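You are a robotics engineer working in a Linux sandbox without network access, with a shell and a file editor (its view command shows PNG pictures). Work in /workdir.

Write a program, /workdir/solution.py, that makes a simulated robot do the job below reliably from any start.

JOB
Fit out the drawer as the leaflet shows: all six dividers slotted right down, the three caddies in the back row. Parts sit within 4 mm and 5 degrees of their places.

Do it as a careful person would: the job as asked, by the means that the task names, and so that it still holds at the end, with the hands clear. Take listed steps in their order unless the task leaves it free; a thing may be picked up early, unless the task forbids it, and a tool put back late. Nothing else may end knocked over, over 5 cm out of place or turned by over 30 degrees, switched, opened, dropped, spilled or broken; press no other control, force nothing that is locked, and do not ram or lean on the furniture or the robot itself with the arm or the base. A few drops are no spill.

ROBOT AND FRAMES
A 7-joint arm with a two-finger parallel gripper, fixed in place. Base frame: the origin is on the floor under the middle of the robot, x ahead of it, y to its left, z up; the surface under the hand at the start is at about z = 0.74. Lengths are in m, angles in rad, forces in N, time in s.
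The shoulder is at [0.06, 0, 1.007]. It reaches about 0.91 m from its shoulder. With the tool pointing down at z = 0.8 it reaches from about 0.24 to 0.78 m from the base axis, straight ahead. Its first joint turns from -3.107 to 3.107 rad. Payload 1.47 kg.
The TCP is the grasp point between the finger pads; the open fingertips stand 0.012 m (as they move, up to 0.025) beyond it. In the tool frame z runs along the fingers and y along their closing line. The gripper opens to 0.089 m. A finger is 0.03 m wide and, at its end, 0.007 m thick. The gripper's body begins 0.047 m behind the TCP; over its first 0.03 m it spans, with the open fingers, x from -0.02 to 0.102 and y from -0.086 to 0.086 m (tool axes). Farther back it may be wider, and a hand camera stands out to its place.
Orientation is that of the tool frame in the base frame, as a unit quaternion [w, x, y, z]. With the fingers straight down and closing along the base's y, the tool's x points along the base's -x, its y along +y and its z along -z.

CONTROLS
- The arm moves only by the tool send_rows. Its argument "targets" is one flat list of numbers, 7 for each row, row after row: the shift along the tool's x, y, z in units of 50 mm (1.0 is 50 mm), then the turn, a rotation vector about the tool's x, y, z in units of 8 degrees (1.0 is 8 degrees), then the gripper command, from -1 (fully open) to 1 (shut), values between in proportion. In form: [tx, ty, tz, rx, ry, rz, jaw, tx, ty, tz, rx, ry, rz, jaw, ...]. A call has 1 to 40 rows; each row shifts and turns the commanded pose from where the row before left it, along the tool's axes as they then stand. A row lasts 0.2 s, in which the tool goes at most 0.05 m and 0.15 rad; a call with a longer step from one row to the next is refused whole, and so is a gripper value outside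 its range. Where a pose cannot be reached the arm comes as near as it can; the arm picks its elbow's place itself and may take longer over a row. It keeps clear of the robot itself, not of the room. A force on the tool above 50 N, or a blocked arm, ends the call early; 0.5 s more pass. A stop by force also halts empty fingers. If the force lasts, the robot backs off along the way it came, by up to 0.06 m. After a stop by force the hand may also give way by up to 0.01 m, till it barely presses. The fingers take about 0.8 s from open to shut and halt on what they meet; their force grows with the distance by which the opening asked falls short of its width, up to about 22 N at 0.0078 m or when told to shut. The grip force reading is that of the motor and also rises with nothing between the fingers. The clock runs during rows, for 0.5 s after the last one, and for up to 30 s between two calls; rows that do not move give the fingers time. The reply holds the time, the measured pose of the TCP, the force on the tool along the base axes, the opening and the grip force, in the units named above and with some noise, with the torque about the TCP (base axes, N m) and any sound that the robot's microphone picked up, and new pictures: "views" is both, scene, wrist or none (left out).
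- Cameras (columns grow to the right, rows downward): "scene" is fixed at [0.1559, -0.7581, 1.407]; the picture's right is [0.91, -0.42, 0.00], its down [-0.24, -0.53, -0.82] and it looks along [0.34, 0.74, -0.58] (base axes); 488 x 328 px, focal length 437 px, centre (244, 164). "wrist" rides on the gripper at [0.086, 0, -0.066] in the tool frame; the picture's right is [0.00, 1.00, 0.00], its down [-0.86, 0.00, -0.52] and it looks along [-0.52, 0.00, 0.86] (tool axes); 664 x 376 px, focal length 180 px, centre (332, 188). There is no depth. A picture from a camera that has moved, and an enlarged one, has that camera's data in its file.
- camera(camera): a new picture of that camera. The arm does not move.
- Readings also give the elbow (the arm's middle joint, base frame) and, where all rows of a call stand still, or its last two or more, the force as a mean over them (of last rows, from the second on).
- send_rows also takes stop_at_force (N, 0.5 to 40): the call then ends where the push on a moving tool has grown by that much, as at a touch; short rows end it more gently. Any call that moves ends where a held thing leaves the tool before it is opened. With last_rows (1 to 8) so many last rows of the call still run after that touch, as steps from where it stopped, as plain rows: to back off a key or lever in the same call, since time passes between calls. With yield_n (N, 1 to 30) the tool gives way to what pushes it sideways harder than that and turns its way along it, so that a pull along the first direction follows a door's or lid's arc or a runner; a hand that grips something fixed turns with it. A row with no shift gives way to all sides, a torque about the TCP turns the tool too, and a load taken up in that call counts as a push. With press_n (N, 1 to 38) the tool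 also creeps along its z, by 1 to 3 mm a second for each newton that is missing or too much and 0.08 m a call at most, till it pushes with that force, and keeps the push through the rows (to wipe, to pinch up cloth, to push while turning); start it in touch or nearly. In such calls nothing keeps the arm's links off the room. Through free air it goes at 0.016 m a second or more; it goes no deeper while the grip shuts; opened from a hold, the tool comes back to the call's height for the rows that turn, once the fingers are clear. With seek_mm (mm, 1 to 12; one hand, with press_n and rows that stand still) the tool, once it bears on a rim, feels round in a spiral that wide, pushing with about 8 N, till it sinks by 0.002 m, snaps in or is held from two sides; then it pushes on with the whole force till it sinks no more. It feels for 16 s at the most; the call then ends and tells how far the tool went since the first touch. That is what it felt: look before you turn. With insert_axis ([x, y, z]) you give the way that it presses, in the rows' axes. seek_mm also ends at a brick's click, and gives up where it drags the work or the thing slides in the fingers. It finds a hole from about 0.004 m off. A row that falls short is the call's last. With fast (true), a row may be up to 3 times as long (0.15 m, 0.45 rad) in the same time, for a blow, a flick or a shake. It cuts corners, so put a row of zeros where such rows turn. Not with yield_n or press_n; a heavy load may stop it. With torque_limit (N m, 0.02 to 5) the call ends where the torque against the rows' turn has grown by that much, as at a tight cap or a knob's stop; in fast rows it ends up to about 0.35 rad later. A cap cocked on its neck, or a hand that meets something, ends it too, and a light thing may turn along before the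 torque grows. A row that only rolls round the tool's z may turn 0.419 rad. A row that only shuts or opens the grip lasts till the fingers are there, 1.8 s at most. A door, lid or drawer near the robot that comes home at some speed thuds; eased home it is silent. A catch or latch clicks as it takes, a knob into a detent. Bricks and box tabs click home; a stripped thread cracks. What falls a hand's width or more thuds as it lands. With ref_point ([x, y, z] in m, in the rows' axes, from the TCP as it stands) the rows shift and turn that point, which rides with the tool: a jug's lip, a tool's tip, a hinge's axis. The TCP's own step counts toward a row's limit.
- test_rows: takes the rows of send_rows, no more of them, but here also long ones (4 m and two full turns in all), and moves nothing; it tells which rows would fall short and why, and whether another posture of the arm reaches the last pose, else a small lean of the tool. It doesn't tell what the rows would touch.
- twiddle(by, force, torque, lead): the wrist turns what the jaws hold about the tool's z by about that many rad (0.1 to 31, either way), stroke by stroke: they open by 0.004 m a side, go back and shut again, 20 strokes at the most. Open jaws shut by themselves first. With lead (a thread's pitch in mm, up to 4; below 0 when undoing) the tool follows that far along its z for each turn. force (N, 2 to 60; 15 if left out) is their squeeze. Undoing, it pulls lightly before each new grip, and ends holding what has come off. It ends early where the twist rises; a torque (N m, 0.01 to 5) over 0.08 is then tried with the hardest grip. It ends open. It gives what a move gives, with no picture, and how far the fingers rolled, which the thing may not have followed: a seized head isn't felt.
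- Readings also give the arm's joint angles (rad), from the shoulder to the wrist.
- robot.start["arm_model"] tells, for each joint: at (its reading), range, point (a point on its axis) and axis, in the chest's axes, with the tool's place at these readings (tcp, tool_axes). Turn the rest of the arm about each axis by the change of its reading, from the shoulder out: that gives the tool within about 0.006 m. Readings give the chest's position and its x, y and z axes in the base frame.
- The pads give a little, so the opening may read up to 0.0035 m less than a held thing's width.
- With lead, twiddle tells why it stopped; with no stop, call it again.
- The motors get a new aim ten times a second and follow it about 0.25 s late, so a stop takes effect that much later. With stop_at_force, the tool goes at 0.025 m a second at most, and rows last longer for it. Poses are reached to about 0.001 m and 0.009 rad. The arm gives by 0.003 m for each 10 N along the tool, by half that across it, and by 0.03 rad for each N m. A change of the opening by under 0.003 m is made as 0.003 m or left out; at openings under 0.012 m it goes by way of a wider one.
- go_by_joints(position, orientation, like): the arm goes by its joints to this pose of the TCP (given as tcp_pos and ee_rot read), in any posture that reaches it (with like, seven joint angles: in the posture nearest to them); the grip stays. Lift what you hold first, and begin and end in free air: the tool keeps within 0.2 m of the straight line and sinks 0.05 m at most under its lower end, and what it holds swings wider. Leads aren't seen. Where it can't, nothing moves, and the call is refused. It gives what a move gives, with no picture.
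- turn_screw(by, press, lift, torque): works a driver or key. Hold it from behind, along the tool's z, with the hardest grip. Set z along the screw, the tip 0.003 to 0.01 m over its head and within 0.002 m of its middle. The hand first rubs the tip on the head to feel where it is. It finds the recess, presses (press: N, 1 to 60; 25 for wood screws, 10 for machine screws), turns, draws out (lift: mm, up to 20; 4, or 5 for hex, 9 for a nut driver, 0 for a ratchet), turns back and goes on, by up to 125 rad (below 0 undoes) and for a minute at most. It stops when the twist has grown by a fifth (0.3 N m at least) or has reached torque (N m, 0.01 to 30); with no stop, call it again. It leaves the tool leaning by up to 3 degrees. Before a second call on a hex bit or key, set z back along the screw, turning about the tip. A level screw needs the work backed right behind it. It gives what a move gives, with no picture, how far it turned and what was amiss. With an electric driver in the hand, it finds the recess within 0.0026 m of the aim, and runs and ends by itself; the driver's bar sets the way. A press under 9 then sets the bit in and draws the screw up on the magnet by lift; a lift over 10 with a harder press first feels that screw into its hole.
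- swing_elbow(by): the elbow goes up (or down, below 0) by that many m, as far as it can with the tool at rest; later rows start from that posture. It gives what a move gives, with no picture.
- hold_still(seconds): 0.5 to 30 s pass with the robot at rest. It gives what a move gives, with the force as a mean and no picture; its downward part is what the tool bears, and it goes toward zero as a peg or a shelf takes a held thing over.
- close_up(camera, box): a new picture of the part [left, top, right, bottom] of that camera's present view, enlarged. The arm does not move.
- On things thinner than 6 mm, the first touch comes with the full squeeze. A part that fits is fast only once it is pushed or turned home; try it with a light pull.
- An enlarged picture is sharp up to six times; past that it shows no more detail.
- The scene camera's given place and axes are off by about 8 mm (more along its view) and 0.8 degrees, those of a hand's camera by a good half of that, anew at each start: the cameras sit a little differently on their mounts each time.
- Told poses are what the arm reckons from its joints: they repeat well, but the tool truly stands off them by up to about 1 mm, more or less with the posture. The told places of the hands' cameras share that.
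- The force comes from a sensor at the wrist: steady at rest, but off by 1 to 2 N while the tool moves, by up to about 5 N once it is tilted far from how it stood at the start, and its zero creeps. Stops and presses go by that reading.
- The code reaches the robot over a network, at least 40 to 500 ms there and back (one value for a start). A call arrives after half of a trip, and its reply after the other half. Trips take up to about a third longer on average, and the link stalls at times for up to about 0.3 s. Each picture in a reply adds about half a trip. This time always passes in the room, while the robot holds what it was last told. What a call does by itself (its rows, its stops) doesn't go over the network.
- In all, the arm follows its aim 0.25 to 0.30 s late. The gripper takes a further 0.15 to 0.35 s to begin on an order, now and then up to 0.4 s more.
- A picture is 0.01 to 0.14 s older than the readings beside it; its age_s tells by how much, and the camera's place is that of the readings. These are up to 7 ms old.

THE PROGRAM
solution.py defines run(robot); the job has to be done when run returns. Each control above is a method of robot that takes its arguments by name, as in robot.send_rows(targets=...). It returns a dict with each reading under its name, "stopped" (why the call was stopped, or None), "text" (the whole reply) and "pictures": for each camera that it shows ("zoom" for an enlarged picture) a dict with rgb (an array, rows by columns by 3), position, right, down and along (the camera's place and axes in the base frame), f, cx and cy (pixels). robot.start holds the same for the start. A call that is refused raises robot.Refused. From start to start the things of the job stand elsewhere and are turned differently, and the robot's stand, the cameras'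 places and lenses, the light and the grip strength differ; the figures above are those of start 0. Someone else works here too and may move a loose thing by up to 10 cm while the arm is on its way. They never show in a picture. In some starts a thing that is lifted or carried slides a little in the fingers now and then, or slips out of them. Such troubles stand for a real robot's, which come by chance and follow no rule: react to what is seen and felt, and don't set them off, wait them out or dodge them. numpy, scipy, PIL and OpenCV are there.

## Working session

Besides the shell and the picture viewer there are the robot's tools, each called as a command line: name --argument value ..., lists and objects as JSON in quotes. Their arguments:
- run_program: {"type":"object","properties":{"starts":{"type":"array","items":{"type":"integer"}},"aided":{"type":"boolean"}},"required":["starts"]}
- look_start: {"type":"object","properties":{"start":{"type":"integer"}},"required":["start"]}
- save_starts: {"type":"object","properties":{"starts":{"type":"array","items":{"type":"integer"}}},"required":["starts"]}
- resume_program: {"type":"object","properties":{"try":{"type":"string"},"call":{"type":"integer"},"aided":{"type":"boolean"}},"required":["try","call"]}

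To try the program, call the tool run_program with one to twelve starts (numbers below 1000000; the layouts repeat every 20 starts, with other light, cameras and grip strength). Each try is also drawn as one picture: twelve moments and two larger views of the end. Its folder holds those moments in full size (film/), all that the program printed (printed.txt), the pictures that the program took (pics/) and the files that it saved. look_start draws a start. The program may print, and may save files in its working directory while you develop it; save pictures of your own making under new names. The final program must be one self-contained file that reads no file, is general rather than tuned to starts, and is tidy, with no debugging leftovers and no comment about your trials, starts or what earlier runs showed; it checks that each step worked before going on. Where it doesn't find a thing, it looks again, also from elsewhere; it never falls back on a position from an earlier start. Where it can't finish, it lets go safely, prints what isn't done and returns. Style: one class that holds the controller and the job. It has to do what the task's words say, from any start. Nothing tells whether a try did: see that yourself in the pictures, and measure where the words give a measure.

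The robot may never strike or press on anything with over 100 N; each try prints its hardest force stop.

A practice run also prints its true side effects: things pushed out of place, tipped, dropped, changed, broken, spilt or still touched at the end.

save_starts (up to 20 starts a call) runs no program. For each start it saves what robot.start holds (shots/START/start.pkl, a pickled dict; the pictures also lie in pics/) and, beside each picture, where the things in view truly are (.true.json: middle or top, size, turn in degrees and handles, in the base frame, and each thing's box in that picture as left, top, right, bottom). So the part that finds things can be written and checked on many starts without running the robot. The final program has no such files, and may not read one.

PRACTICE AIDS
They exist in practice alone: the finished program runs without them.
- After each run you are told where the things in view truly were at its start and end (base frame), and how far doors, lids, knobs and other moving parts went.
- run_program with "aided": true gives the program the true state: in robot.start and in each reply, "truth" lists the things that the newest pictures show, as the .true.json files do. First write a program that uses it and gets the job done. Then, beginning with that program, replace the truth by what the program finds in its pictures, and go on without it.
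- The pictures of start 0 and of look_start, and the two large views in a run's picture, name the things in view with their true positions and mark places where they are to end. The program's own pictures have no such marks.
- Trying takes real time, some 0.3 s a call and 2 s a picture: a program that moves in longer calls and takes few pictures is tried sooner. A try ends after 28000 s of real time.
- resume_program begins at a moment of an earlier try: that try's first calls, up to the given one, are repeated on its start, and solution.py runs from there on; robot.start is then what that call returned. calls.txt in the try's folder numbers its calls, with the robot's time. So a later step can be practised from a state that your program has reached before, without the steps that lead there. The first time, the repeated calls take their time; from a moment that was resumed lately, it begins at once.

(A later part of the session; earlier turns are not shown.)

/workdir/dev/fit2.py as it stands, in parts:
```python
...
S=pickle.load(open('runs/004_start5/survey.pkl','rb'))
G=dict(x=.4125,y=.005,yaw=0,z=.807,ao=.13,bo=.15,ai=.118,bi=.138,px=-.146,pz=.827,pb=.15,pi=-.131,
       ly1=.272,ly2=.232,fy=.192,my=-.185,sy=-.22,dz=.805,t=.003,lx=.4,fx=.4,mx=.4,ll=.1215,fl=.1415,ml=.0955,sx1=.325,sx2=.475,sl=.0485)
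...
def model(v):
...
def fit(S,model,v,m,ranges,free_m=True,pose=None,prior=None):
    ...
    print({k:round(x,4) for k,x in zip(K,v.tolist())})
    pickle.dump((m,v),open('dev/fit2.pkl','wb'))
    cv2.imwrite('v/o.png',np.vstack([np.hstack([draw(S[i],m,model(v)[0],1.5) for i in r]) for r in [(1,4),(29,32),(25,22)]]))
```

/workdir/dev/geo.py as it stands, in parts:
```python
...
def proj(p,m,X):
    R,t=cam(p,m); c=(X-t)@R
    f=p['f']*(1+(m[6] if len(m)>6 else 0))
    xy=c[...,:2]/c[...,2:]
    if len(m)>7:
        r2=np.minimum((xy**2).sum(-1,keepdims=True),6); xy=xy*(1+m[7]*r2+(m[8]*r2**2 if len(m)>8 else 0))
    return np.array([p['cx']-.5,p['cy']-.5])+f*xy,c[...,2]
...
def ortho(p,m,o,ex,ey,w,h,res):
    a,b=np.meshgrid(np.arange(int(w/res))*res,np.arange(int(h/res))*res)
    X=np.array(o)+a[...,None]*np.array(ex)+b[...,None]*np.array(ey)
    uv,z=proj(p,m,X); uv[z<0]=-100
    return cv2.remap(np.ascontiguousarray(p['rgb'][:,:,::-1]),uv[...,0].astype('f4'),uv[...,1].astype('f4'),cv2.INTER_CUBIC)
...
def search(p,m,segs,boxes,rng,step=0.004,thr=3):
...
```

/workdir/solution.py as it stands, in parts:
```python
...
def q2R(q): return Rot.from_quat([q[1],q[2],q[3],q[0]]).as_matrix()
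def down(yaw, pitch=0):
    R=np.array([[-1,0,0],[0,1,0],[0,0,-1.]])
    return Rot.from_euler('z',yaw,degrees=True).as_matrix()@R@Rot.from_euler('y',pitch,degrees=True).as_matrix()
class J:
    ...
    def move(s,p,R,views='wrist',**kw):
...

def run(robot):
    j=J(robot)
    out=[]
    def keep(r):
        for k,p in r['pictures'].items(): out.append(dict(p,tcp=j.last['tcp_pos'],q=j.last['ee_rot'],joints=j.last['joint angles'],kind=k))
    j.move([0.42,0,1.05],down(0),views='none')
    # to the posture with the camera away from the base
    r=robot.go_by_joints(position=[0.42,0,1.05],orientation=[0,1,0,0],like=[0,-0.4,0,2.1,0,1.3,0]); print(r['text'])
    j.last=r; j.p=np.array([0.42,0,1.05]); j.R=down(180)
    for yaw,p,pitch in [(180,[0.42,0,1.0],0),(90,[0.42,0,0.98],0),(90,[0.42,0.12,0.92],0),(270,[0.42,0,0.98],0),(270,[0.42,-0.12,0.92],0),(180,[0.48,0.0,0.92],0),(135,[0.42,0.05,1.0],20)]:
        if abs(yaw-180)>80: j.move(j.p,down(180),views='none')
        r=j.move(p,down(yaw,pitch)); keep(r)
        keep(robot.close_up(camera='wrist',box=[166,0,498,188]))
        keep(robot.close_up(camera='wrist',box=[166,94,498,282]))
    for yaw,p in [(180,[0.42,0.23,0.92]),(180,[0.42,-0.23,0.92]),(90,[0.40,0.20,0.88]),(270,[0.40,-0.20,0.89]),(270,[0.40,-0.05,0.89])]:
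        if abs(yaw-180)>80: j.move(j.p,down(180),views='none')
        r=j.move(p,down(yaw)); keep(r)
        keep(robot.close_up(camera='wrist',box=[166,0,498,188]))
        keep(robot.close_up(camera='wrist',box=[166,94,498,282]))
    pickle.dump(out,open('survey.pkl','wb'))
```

View /workdir/v/o.png

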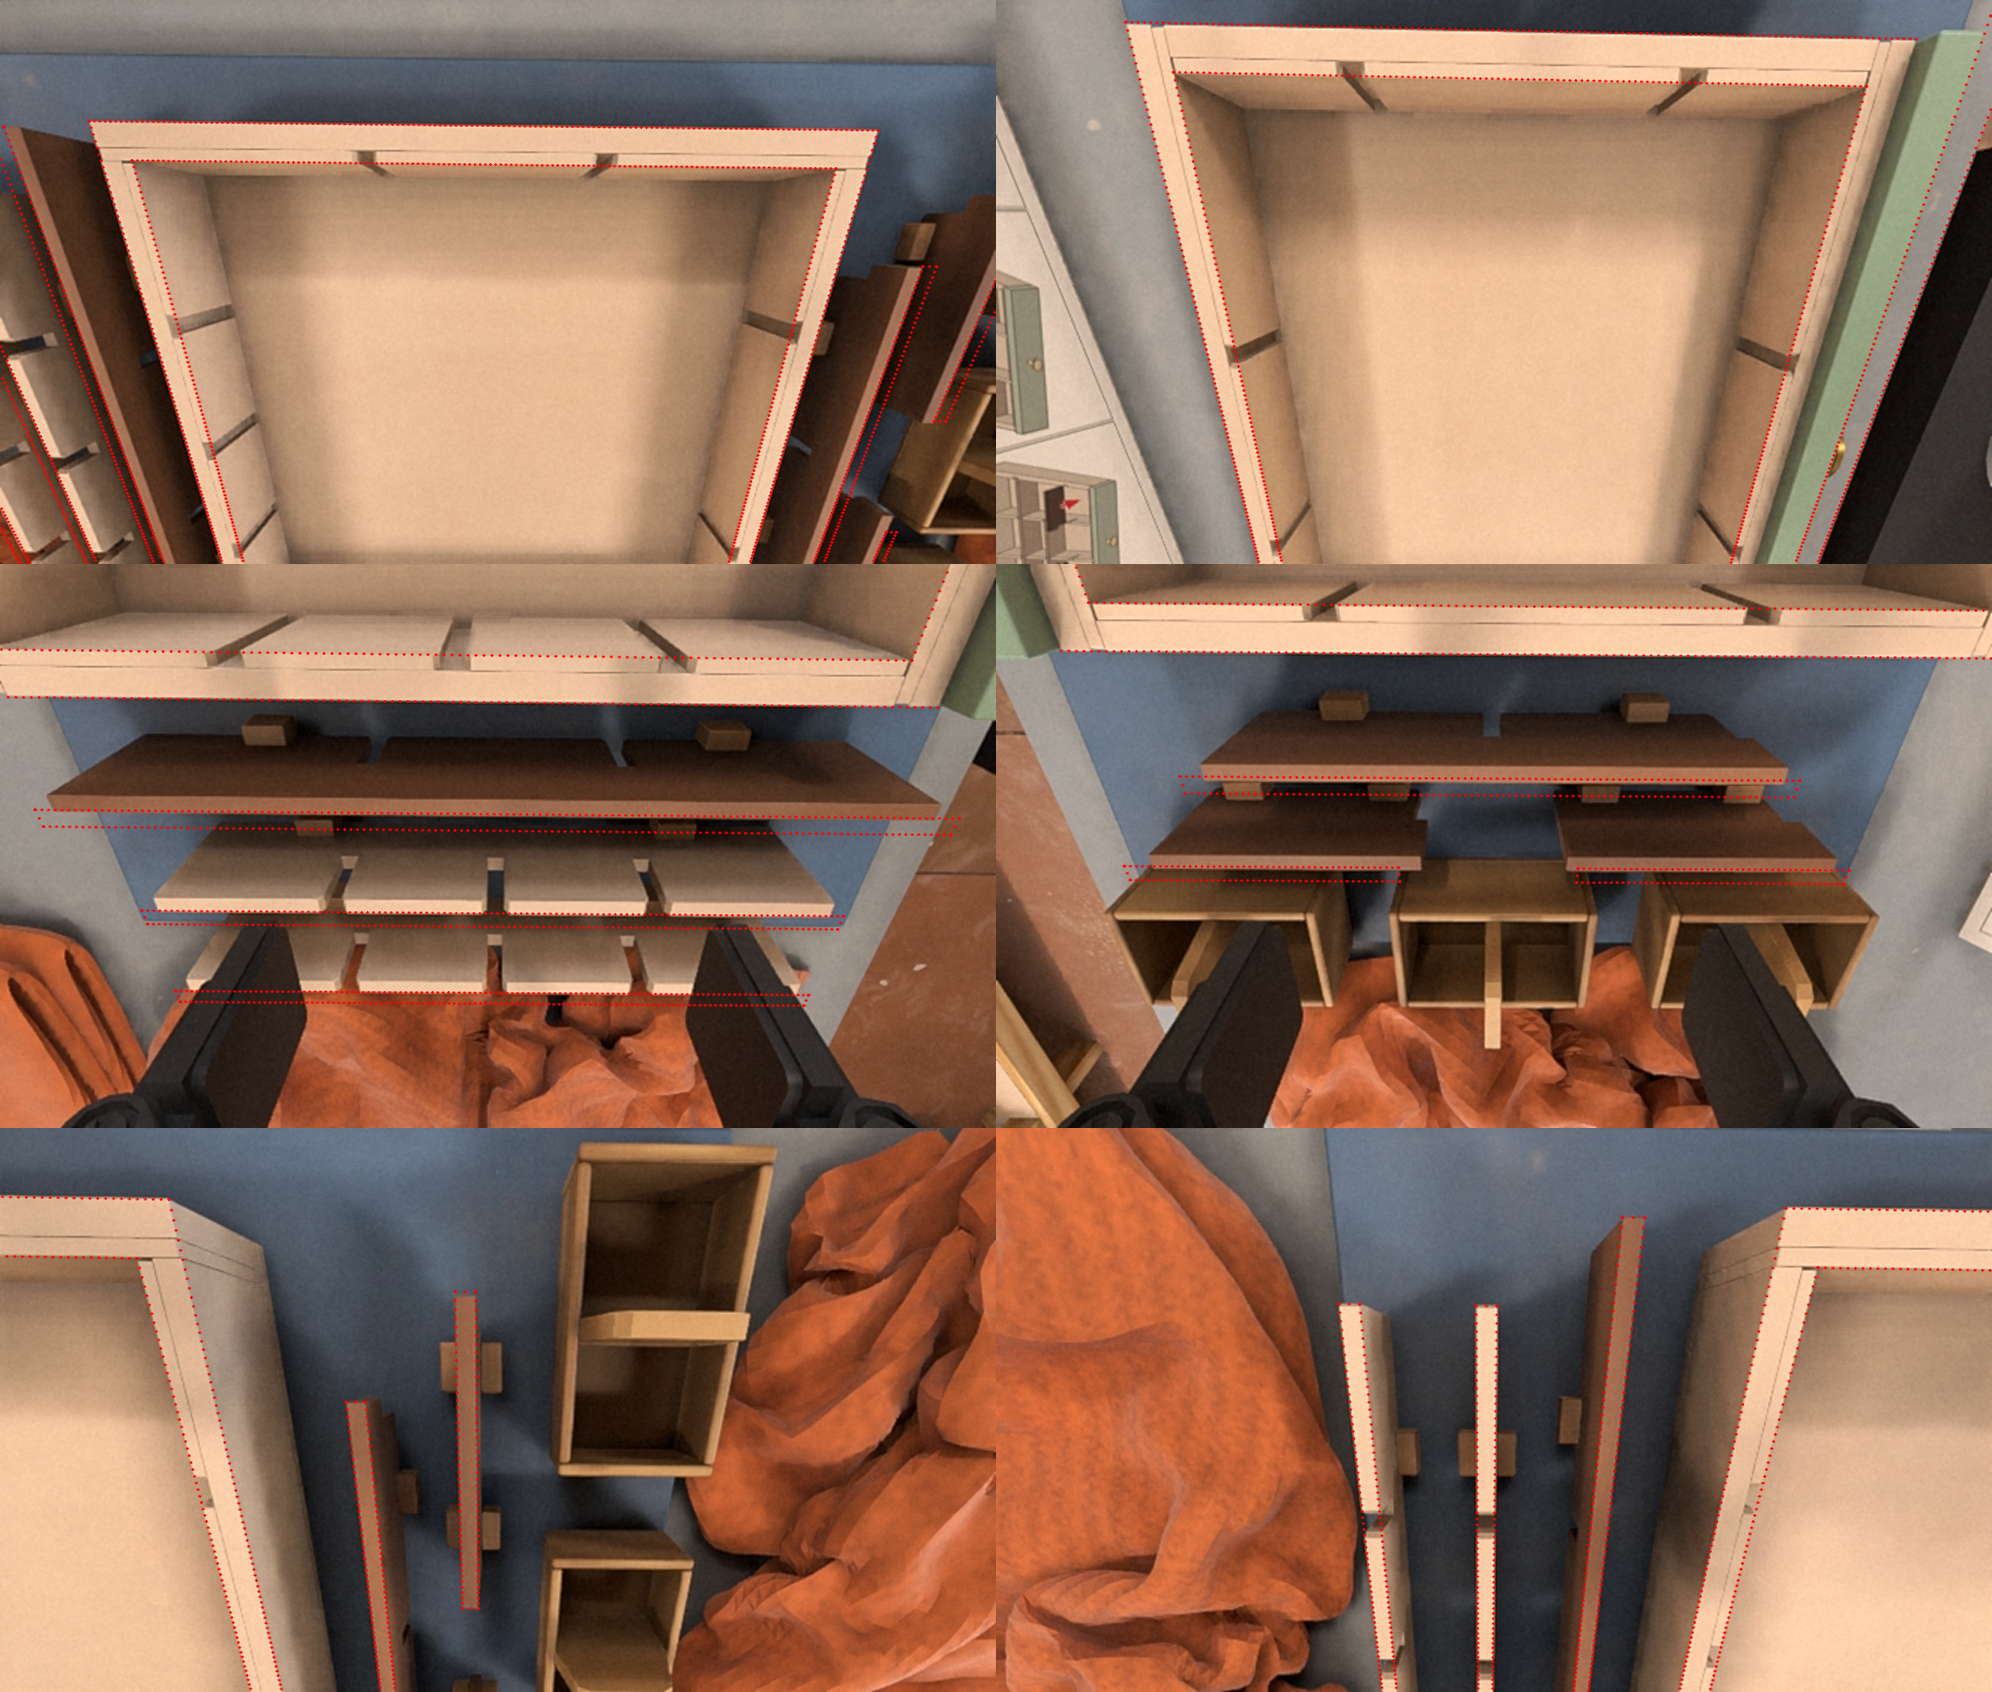

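```bash
cd /workdir && cat > dev/fit3.py <<'E'
import sys; sys.path.insert(0,'dev')
from fit2 import *
m,v=pickle.load(open('dev/fit2.pkl','rb'))
G.update(x=.4112,y=.0056,z=.8141,px=-.144,pi=-.130,dz=.8045)
m,v=fit(S,model,np.array(list(G.values())),m,[.002,.0015,.001])
print({k:round(x,4) for k,x in zip(K,v.tolist())})
pickle.dump((m,v),open('dev/fit3.pkl','wb'))
g=dict(zip(K,v))
segs,B=model(v)
for i,p in enumerate(S):
    I,T,uv,n=search(p,m,segs,B,.001)
    def res(w):
        R=Rot.from_rotvec([0,0,w[3]]).as_matrix(); X=(segs[I,0]*(1-T[:,None])+segs[I,1]*T[:,None]-p['tcp'])@R.T+p['tcp']+w[:3]
        return np.r_[((proj(p,m,X)[0]-uv)*n).sum(1),w/.003]
    r=least_squares(res,np.zeros(4),loss='cauchy',f_scale=.3,x_scale=1e-3); print(i,p['tcp'],len(I),r.x*1000,np.median(np.abs(r.fun)).round(2))
def grid(im,res,x0,z1):
    for k in range(-100,100):
        u=int(round((k*.01-x0)/res))
        if 0<=u<im.shape[1]: cv2.line(im,(u,0),(u,8),(0,255,255),1); cv2.putText(im,str(k*10),(u-10,20),0,.33,(0,255,255))
    for k in range(70,90):
        w=int(round((z1-k*.01)/res))
        if 0<=w<im.shape[0]: cv2.line(im,(0,w),(8,w),(0,255,255),1); cv2.putText(im,str(k*10),(10,w+4),0,.33,(0,255,255))
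    return im
res=.0002; rows=[]
for i,x,y in [(29,g['lx'],g['ly2']-.003),(29,g['fx'],g['fy']-.003),(32,g['mx'],g['my']+.003),(32,.4,g['sy']+.003),(32,.4,-.2515)]:
    rows.append(grid(ortho(S[i],m,[x-.17,y,.835],[1,0,0],[0,0,-1],.34,.09,res),res,-.17,.835))
cv2.imwrite('v/o.png',np.vstack(rows[:4]))
rows=[]
for i,y in [(28,g['y']+.138),(31,g['y']-.138),(8,g['y']+.138),(35,g['y']-.138)]:
    rows.append(grid(ortho(S[i],m,[g['x']-.17,y,.83],[1,0,0],[0,0,-1],.34,.085,res),res,-.17,.83))
cv2.imwrite('v/o2.png',np.vstack(rows))
E
time python3 dev/fit3.py
```

```text
0.002 18705 0.16962944984454006 [-0.0007  0.0049 -0.0101 -0.0044  0.0059 -0.009   0.0021]
0.0015 18582 0.16206673844921732 [-0.0007  0.0049 -0.0101 -0.0044  0.0059 -0.009   0.0021]
0.001 18561 0.16172157412716487 [-0.0007  0.0048 -0.0101 -0.0044  0.0059 -0.009   0.0021]
{'x': 0.4112, 'y': 0.0055, 'yaw': -0.0, 'z': 0.8143, 'ao': 0.1298, 'bo': 0.15, 'ai': 0.1179, 'bi': 0.1379, 'px': -0.1439, 'pz': 0.8264, 'pb': 0.1494, 'pi': -0.1298, 'ly1': 0.2724, 'ly2': 0.2324, 'fy': 0.1925, 'my': -0.1844, 'sy': -0.2193, 'dz': 0.8043, 't': 0.0031, 'lx': 0.3993, 'fx': 0.3991, 'mx': 0.3993, 'll': 0.1208, 'fl': 0.1412, 'ml': 0.0956, 'sx1': 0.3244, 'sx2': 0.4742, 'sl': 0.0487}
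0 [0.4198, -0.0001, 1.0002] 1097 [-0.0371  0.0446  0.063   0.6034] 0.13
1 [0.4198, -0.0001, 1.0002] 579 [0.0058 0.0312 0.1538 0.4647] 0.07
2 [0.4198, -0.0001, 1.0002] 729 [-0.0382  0.044   0.0779  0.4062] 0.08
3 [0.4197, -0.0003, 0.9803] 956 [-0.0177  0.1987 -0.019   0.2089] 0.16
4 [0.4197, -0.0003, 0.9803] 356 [-0.0881  0.3033  0.0493  0.5074] 0.1
5 [0.4197, -0.0003, 0.9803] 734 [-0.1035  0.3468 -0.0487 -0.2175] 0.15
6 [0.42, 0.1201, 0.92] 630 [ 0.0037  0.1292 -0.2156 -0.5297] 0.11
7 [0.42, 0.1201, 0.92] 129 [-0.1054  0.0001 -0.1693  0.1422] 0.06
8 [0.42, 0.1201, 0.92] 563 [-0.1114  0.0431 -0.1128 -0.7737] 0.12
9 [0.4201, -0.0002, 0.9806] 708 [ 0.2129 -0.0274 -0.1773  0.5259] 0.16
10 [0.4201, -0.0002, 0.9806] 301 [ 0.1503 -0.0636  0.001   0.2314] 0.12
11 [0.4201, -0.0002, 0.9806] 548 [ 0.1688  0.1712 -0.1052  0.1916] 0.14
12 [0.4201, -0.12, 0.9208] 465 [-0.098  -0.0767  0.0679  0.0742] 0.09
13 [0.4201, -0.12, 0.9208] 196 [-0.1031 -0.0596  0.0754 -0.188 ] 0.12
14 [0.4201, -0.12, 0.9208] 402 [-0.1446  0.0038  0.0944  0.0516] 0.11
15 [0.4799, -0.0, 0.921] 1068 [ 0.0839 -0.0478  0.0985  0.2837] 0.13
16 [0.4799, -0.0, 0.921] 241 [0.0427 0.0283 0.157  0.1711] 0.11
17 [0.4799, -0.0, 0.921] 651 [ 0.0358 -0.0347  0.0825  0.2481] 0.1
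18 [0.4195, 0.0494, 1.0004] 1049 [ 0.0474 -0.0235 -0.1465 -0.1033] 0.12
19 [0.4195, 0.0494, 1.0004] 446 [-0.0733  0.1207  0.1639  0.0802] 0.07
20 [0.4195, 0.0494, 1.0004] 677 [-0.0026 -0.0859 -0.0466 -0.856 ] 0.09
21 [0.4195, 0.2298, 0.9205] 916 [ 0.1923 -0.0262 -0.1392 -0.1843] 0.15
22 [0.4195, 0.2298, 0.9205] 285 [ 0.1893 -0.001  -0.0095  0.1137] 0.15
23 [0.4195, 0.2298, 0.9205] 500 [ 0.2017  0.0293 -0.0848  0.1008] 0.13
24 [0.4195, -0.2298, 0.921] 677 [ 0.3044 -0.0196  0.1619  0.3617] 0.14
25 [0.4195, -0.2298, 0.921] 180 [0.2223 0.0744 0.1231 0.0258] 0.16
26 [0.4195, -0.2298, 0.921] 324 [0.2831 0.0371 0.2751 0.3674] 0.14
27 [0.3998, 0.2006, 0.8804] 535 [ 0.0071 -0.0559 -0.0494 -0.3876] 0.15
28 [0.3998, 0.2006, 0.8804] 261 [-0.0406 -0.1173  0.0544 -0.3641] 0.18
29 [0.3998, 0.2006, 0.8804] 446 [-0.0017 -0.0923  0.0505 -0.4399] 0.17
30 [0.3993, -0.1997, 0.8905] 367 [ 0.2257 -0.1358  0.0801  0.5239] 0.13
31 [0.3993, -0.1997, 0.8905] 214 [-0.0513 -0.1746 -0.2196  0.5843] 0.19
32 [0.3993, -0.1997, 0.8905] 303 [ 0.0625 -0.1452 -0.0934  0.6329] 0.18
33 [0.3999, -0.0495, 0.8907] 500 [-0.0398  0.199  -0.0778 -0.893 ] 0.11
34 [0.3999, -0.0495, 0.8907] 69 [-0.0789  0.0012 -0.1036  0.6556] 0.12
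35 [0.3999, -0.0495, 0.8907] 420 [-0.1245  0.2476 -0.1026 -0.4965] 0.14
real	0m7.207s
user	0m9.558s
sys	0m0.504s
```

View /workdir/v/o.png

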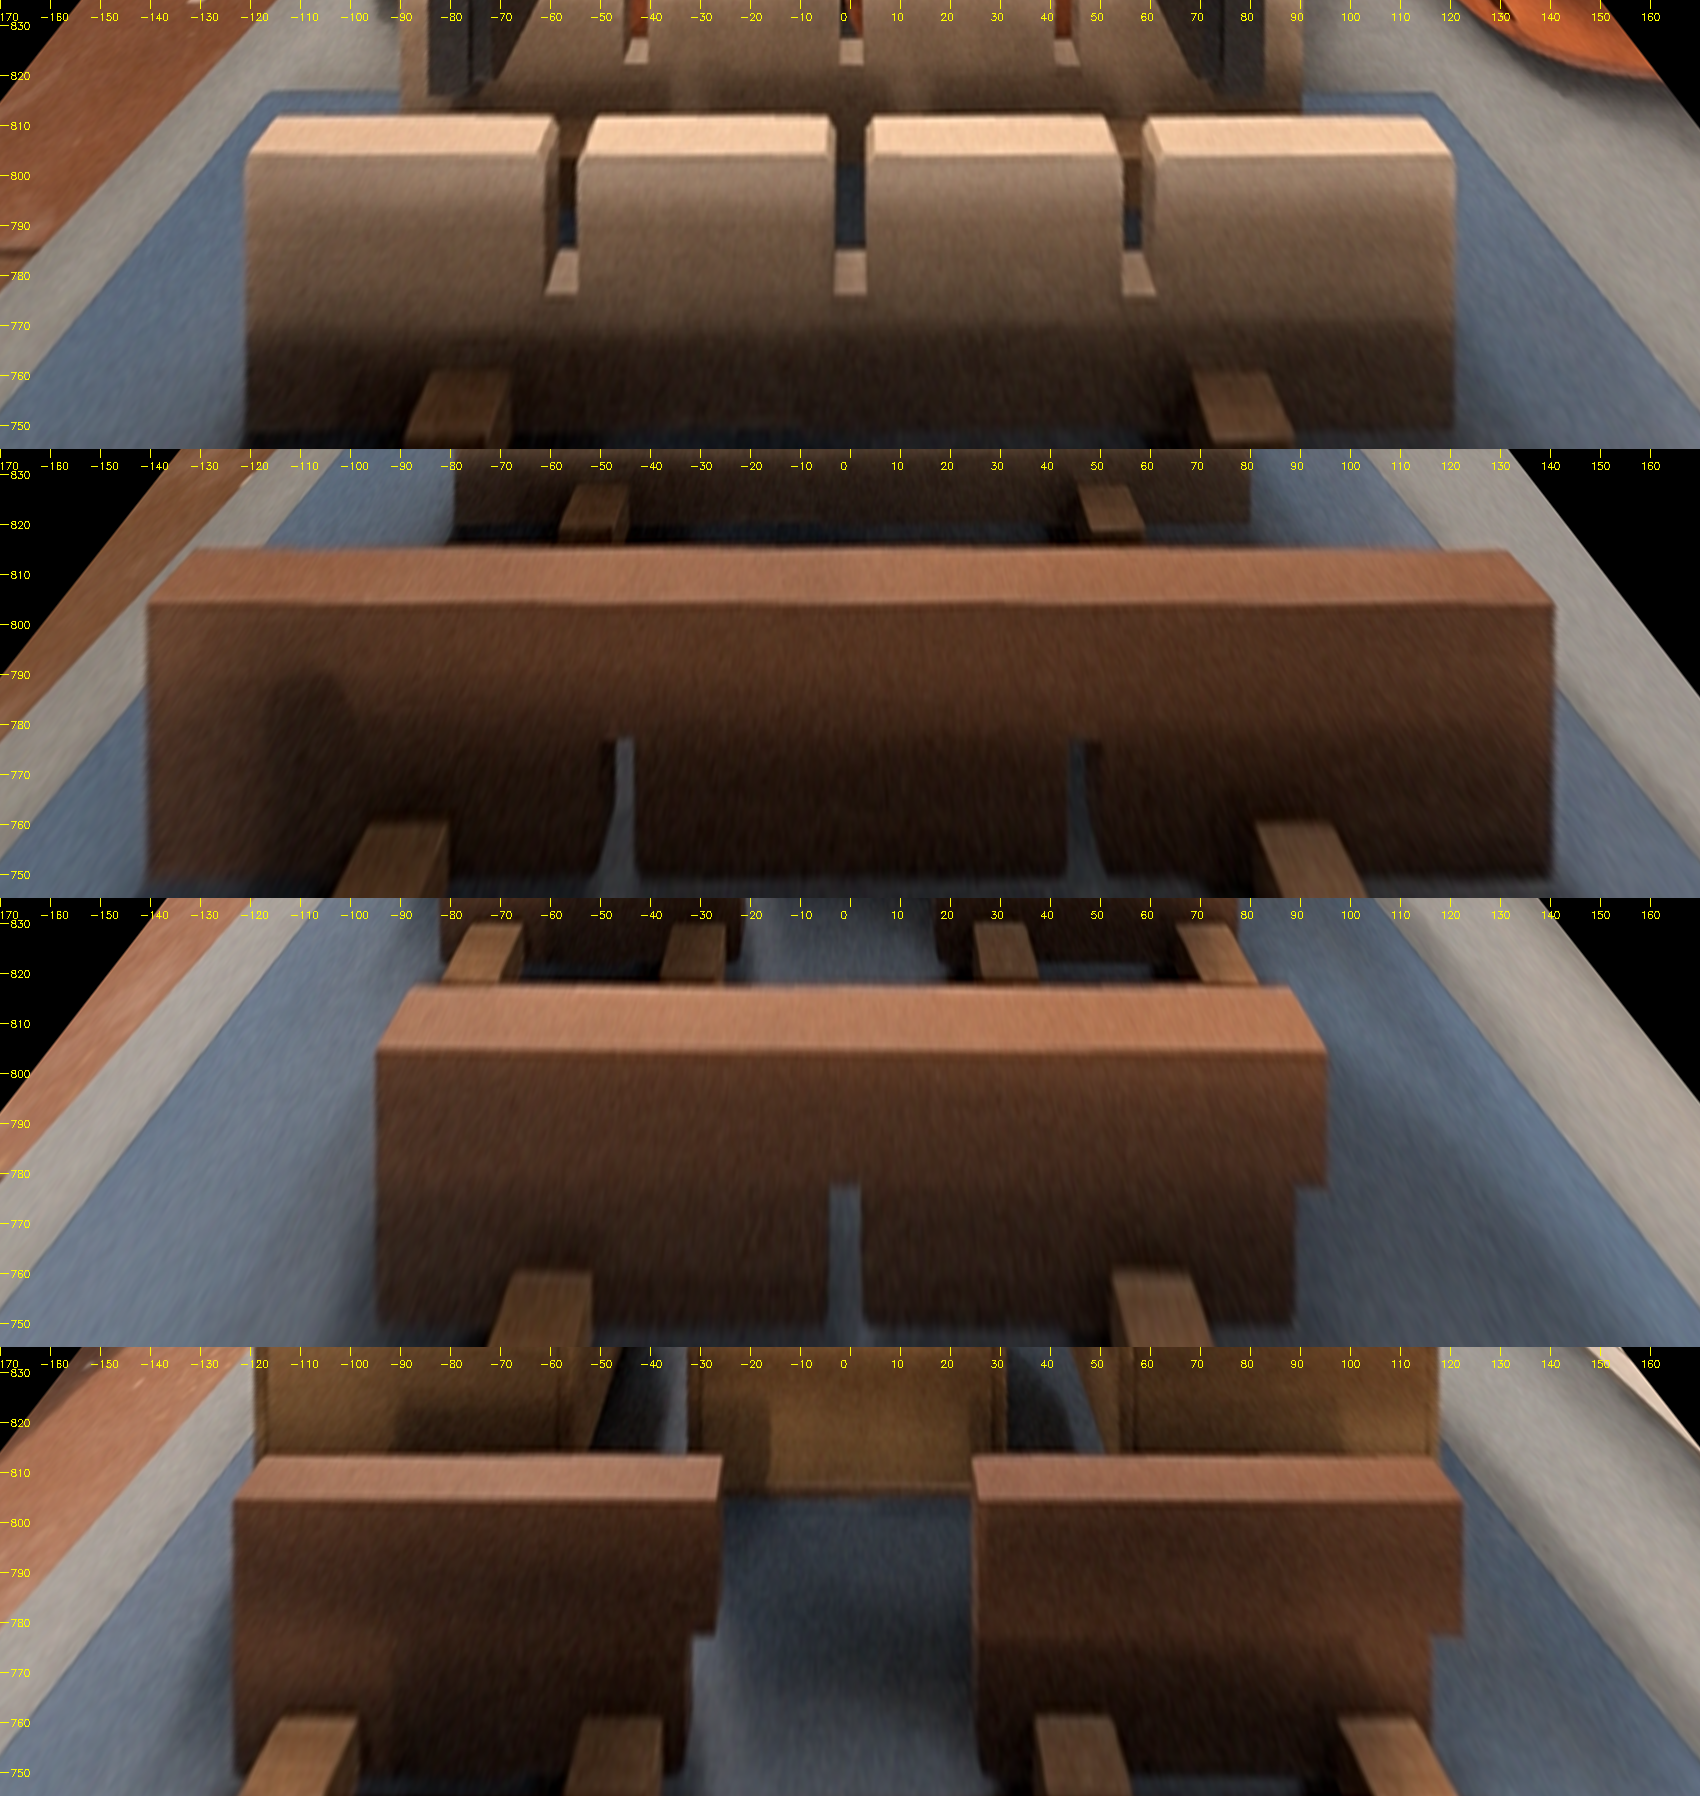

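View /workdir/v/o2.png

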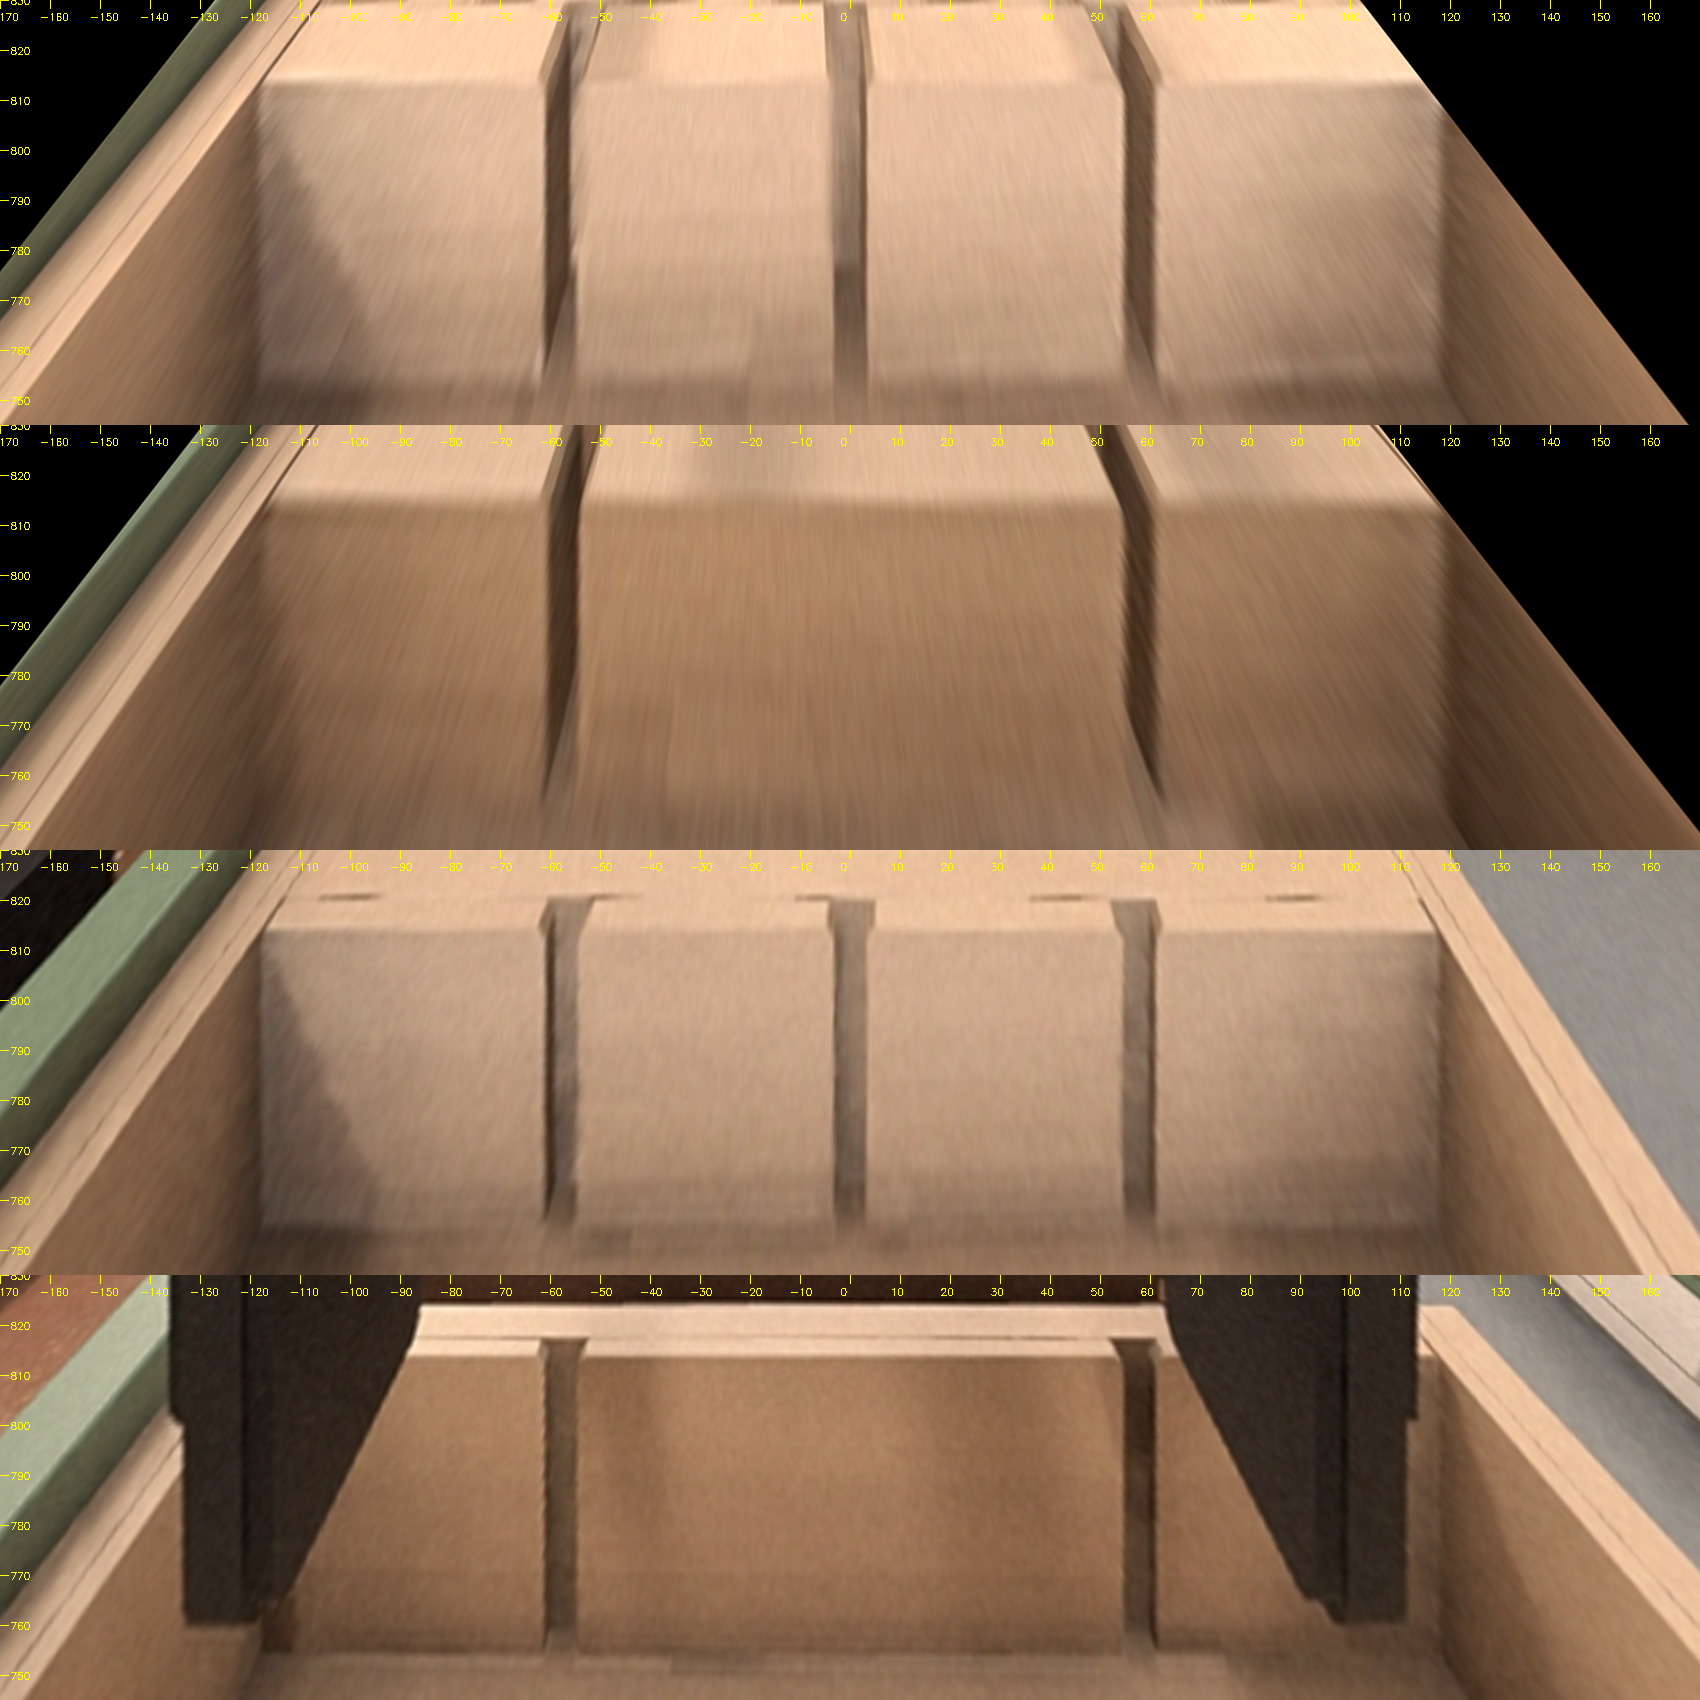

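```bash
cd /workdir && cat > dev/fit4.py <<'E'
import sys; sys.path.insert(0,'dev')
from fit2 import *
m,v0=pickle.load(open('dev/fit3.pkl','rb'))
def grid(im,res,x0,z1):
    for k in range(-100,100):
        u=int(round((k*.01-x0)/res))
        if 0<=u<im.shape[1]: cv2.line(im,(u,0),(u,8),(0,255,255),1); cv2.putText(im,str(k*10),(u-10,20),0,.33,(0,255,255))
    for k in range(70,90):
        w=int(round((z1-k*.01)/res))
        if 0<=w<im.shape[0]: cv2.line(im,(0,w),(8,w),(0,255,255),1); cv2.putText(im,str(k*10),(10,w+4),0,.33,(0,255,255))
    return im
res=.00015
a=grid(ortho(S[32],m,[.3993-.06,-.2785+.0275,.84],[1,0,0],[0,0,-1],.12,.1,res),res,-.06,.84)
b=grid(ortho(S[26],m,[.3993+.003,-.2785-.06,.84],[0,1,0],[0,0,-1],.12,.1,res),res,-.06,.84)
cv2.imwrite('v/o.png',np.hstack([a,b]))
E
python3 dev/fit4.py
python3 - <<'E'
s=open('/workdir/solution.py').read()
s=s[:s.index('def run(robot)')]
s+='''
np.set_printoptions(precision=2,suppress=True,linewidth=150)
def run(robot):
    j=J(robot); out=[]
    r=robot.go_by_joints(position=[0.42,0,1.05],orientation=[0,1,0,0],like=[0,-0.4,0,2.1,0,1.3,0])
    j.last=r; j.p=np.array([0.42,0,1.05]); j.R=down(180)
    def err(r,p,R): return np.r_[(np.array(r['tcp_pos'])-p)*1000,Rot.from_matrix(q2R(r['ee_rot'])@R.T).as_rotvec()*1000]
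    def step(d,rv,n=2,jaw=None,**kw):
        d=j.R.T@d; rv=j.R.T@rv
        r=robot.send_rows(targets=[float(x) for x in np.r_[d/.05,rv/np.radians(8),j.jaw]]+([0]*6+[j.jaw])*n,views='none',**kw); return r
    for yaw,p in [(180,[0.42,0.05,0.92]),(90,[0.47,0.0,0.90]),(270,[0.36,-0.1,0.9])]:
        r=j.move(j.p,down(180),views='none')
        r=j.move(p,down(yaw),views='none'); print('arrive',err(r,j.p,j.R))
        for k in range(3):
            r=step(np.zeros(3),np.zeros(3)); print('zero',err(r,j.p,j.R))
        for k in range(4):
            e=err(r,j.p,j.R)/1000; r=step(-e[:3],-e[3:]); print('corr',err(r,j.p,j.R))
        for k in range(4):
            r=step(np.array([.0003,0,0]),np.array([0,0,.002])); print('+x',err(r,j.p,j.R))
        for k in range(4):
            r=step(np.array([-.0003,0,0]),np.array([0,0,-.002])); print('-x',err(r,j.p,j.R))
        for k in range(3):
            r=step(np.array([0,0,-.005]),np.zeros(3),stop_at_force=5); print('-z',err(r,j.p,j.R),r['force'])
        r=step(np.array([0,0,.015]),np.zeros(3)); print('+z',err(r,j.p,j.R),r['force'])
    j.move(j.p,down(180),views='none')
    j.move([0.42,0,0.92],down(180),views='none')
    for jaw in (0,0.4,0.6,0.85,1):
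        r=robot.send_rows(targets=[0]*6+[jaw],views='wrist'); print(jaw,r['opening'],r['grasp_force'],r['time'])
        out.append(dict(r['pictures']['wrist'],opening=r['opening']))
        out.append(dict(robot.close_up(camera='wrist',box=[221,190,443,315])['pictures']['zoom'],opening=r['opening']))
    j.jaw=1
    # touch the floor
    r=robot.send_rows(targets=[0,0,1,0,0,0,1]*2+[0,0,.4,0,0,0,1],views='none')
    r=robot.send_rows(targets=[0,0,.04,0,0,0,1]*20,stop_at_force=3,views='none'); print(r['text'])
    r=robot.send_rows(targets=[0,0,0,0,0,0,1]*2,views='none'); print(r['text'])
    r=robot.send_rows(targets=[0,0,-.6,0,0,0,1],views='none'); print(r['text'])
    # push on the wall
    r=robot.send_rows(targets=[0,1,0,0,0,0,1]*2+[0,.3,0,0,0,0,1],views='none'); print(r['text'])
    r=robot.send_rows(targets=[0,.04,0,0,0,0,1]*12,stop_at_force=15,views='wrist'); print(r['text'],[t for t in r['truth'] if 'drawer' in t['name']])
    r=robot.send_rows(targets=[0,-1,0,0,0,0,1]+[0,0,-1,0,0,0,1]*2,views='none'); print(r['text'])
    pickle.dump(out,open('fingers.pkl','wb'))
'''
open('/workdir/solution.py','w').write(s)
E
```

```text
(no output)
```

View /workdir/v/o.png

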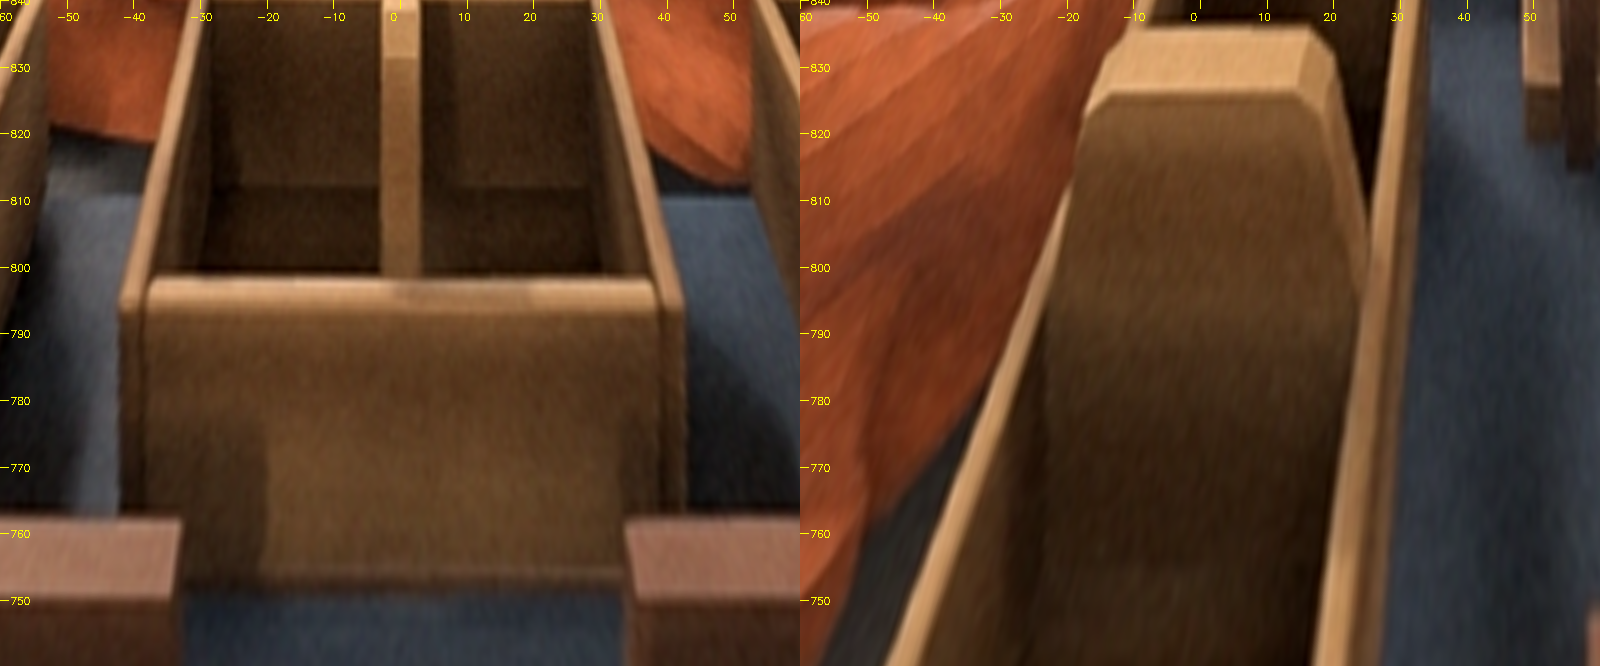

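run_program --starts '[5]' --aided true

```text
start 5: the program ran to its end; ended at 126 s after 83 calls; force stops 0; side effects: none; picture: runs/005_start5/film.png
truly, at the start (base frame, m): long divider middle [0.4, 0.272, 0.777], turned 0.0 degrees; long divider middle [0.4, 0.232, 0.777], turned 0.0 degrees; full-width divider middle [0.4, 0.192, 0.777], turned 0.0 degrees; middle divider middle [0.4, -0.185, 0.777], turned 0.0 degrees; short divider middle [0.325, -0.22, 0.777], turned 0.0 degrees; short divider middle [0.475, -0.22, 0.777], turned 0.0 degrees; oak caddy middle [0.284, -0.279, 0.788], turned 0.0 degrees; oak caddy middle [0.4, -0.279, 0.788], turned 0.0 degrees; oak caddy middle [0.516, -0.279, 0.788], turned 0.0 degrees; grooved drawer middle [0.394, 0.005, 0.788], turned -90.0 degrees; parts board middle [0.4, -0.01, 0.751], turned -90.0 degrees; drawer leaflet middle [0.735, -0.089, 0.873], turned -87.0 degrees
truly, at the end (base frame, m): long divider middle [0.4, 0.272, 0.777], turned 0.0 degrees; long divider middle [0.4, 0.232, 0.777], turned 0.0 degrees; full-width divider middle [0.4, 0.192, 0.777], turned 0.0 degrees; middle divider middle [0.4, -0.185, 0.777], turned 0.0 degrees; short divider middle [0.325, -0.22, 0.777], turned 0.0 degrees; short divider middle [0.475, -0.22, 0.777], turned 0.0 degrees; oak caddy middle [0.284, -0.279, 0.788], turned 0.0 degrees; oak caddy middle [0.4, -0.279, 0.788], turned 0.0 degrees; oak caddy middle [0.516, -0.279, 0.788], turned 0.0 degrees; grooved drawer middle [0.395, -0.01, 0.788], turned -91.0 degrees; parts board middle [0.4, -0.01, 0.751], turned -90.0 degrees; drawer leaflet middle [0.735, -0.089, 0.873], turned -87.0 degrees; orange t-shirt middle [0.42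, -0.445, 0.759], its own corners (two of the hem, then the upper outer ends) [[0.492, -0.399, 0.742], [0.511, -0.41, 0.742], [0.458, -0.495, 0.741], [0.484, -0.493, 0.742]], the middle of its top edge [0.325, -0.456, 0.761], 23% lying open
e tool got
time: 119.1
tcp_pos: [0.4194, 0.0006, 0.7794]
ee_rot: [0.0, 1.0, 0.001, 0.002]
force: [0.1, -0.3, 0.5]
mean force: [0.18, -0.31, 0.53]
wrist_torque: [0.04, 0.06, 0.01]
opening: 0.0
grasp_force: 14.2
joint angles: [-0.175, 0.03, 0.175, 2.653, -0.014, 0.457, 0.01]
elbow: [0.1209, -0.0009, 1.2979]
joints allow a turn about the tool's z of: [2.967, -2.967]
chest position: [-0.0, -0.0002, 1.0071]
chest axes: [[1.0, 0.0, 0.0], [0.0, 1.0, 0.0], [0.0, 0.0, 1.0]]
time: 120.1
tcp_pos: [0.4186, 0.0006, 0.8094]
ee_rot: [0.001, 1.0, 0.001, 0.003]
force: [0.6, 0.3, 0.1]
wrist_torque: [-0.05, 0.11, 0.0]
opening: 0.0
grasp_force: 16.3
joint angles: [-0.171, -0.072, 0.175, 2.644, 0.021, 0.562, -0.016]
elbow: [0.0921, 0.0039, 1.303]
joints allow a turn about the tool's z of: [3.142, -2.967]
chest position: [-0.0, -0.0002, 1.0071]
chest axes: [[1.0, 0.0, 0.0], [0.0, 1.0, 0.0], [0.0, 0.0, 1.0]]
time: 121.6
tcp_pos: [0.4194, -0.1149, 0.8087]
ee_rot: [-0.001, 1.0, 0.002, 0.002]
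force: [0.4, 0.5, 0.3]
wrist_torque: [-0.07, 0.06, 0.01]
opening: 0.0
grasp_force: 16.3
joint angles: [-0.314, -0.01, 0.003, 2.578, 0.005, 0.572, -0.318]
elbow: [0.107, -0.015, 1.3011]
joints allow a turn about the tool's z of: [3.316, -2.618]
chest position: [-0.0, -0.0002, 1.0071]
chest axes: [[1.0, 0.0, 0.0], [0.0, 1.0, 0.0], [0.0, 0.0, 1.0]]
time: 124.8
tcp_pos: [0.4198, -0.1352, 0.8092]
ee_rot: [-0.001, 1.0, 0.003, 0.001]
force: [-0.9, 8.3, 2.1]
wrist_torque: [-0.08, 0.0, -0.08]
opening: 0.0
grasp_force: 16.1
joint angles: [-0.339, 0.009, -0.023, 2.552, 0.003, 0.579, -0.37]
elbow: [0.112, -0.0191, 1.2989]
joints allow a turn about the tool's z of: [3.316, -2.618]
chest position: [-0.0001, -0.0, 1.0071]
chest axes: [[1.0, 0.0, 0.0001], [0.0, 1.0, -0.0002], [-0.0001, 0.0002, 1.0]] [{'name': 'grooved drawer', 'centre': [0.395, -0.01, 0.788], 'size': [0.3, 0.297, 0.078], 'yaw': -91.0, 'tilt': 0, 'foot_top_z': [0.749, 0.827]}, {'name': 'drawer leaflet', 'centre': [0.735, -0.089, 0.873], 'size': [0.42, 0.193, 0.265], 'yaw': -87.0, 'tilt': 0, 'foot_top_z': [0.74, 1.005]}]
time: 126.2
tcp_pos: [0.4189, -0.0888, 0.9092]
ee_rot: [0.0, 1.0, 0.002, 0.004]
force: [0.5, 0.2, 0.2]
wrist_torque: [-0.03, 0.08, 0.01]
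opening: 0.0
grasp_force: 16.0
joint angles: [-0.272, -0.267, 0.026, 2.496, 0.012, 0.906, -0.257]
elbow: [0.0351, 0.008, 1.303]
joints allow a turn about the tool's z of: [3.491, -2.967]
chest position: [-0.0001, -0.0002, 1.0071]
chest axes: [[1.0, 0.0, 0.0], [0.0, 1.0, 0.0], [0.0, 0.0, 1.0]]
```

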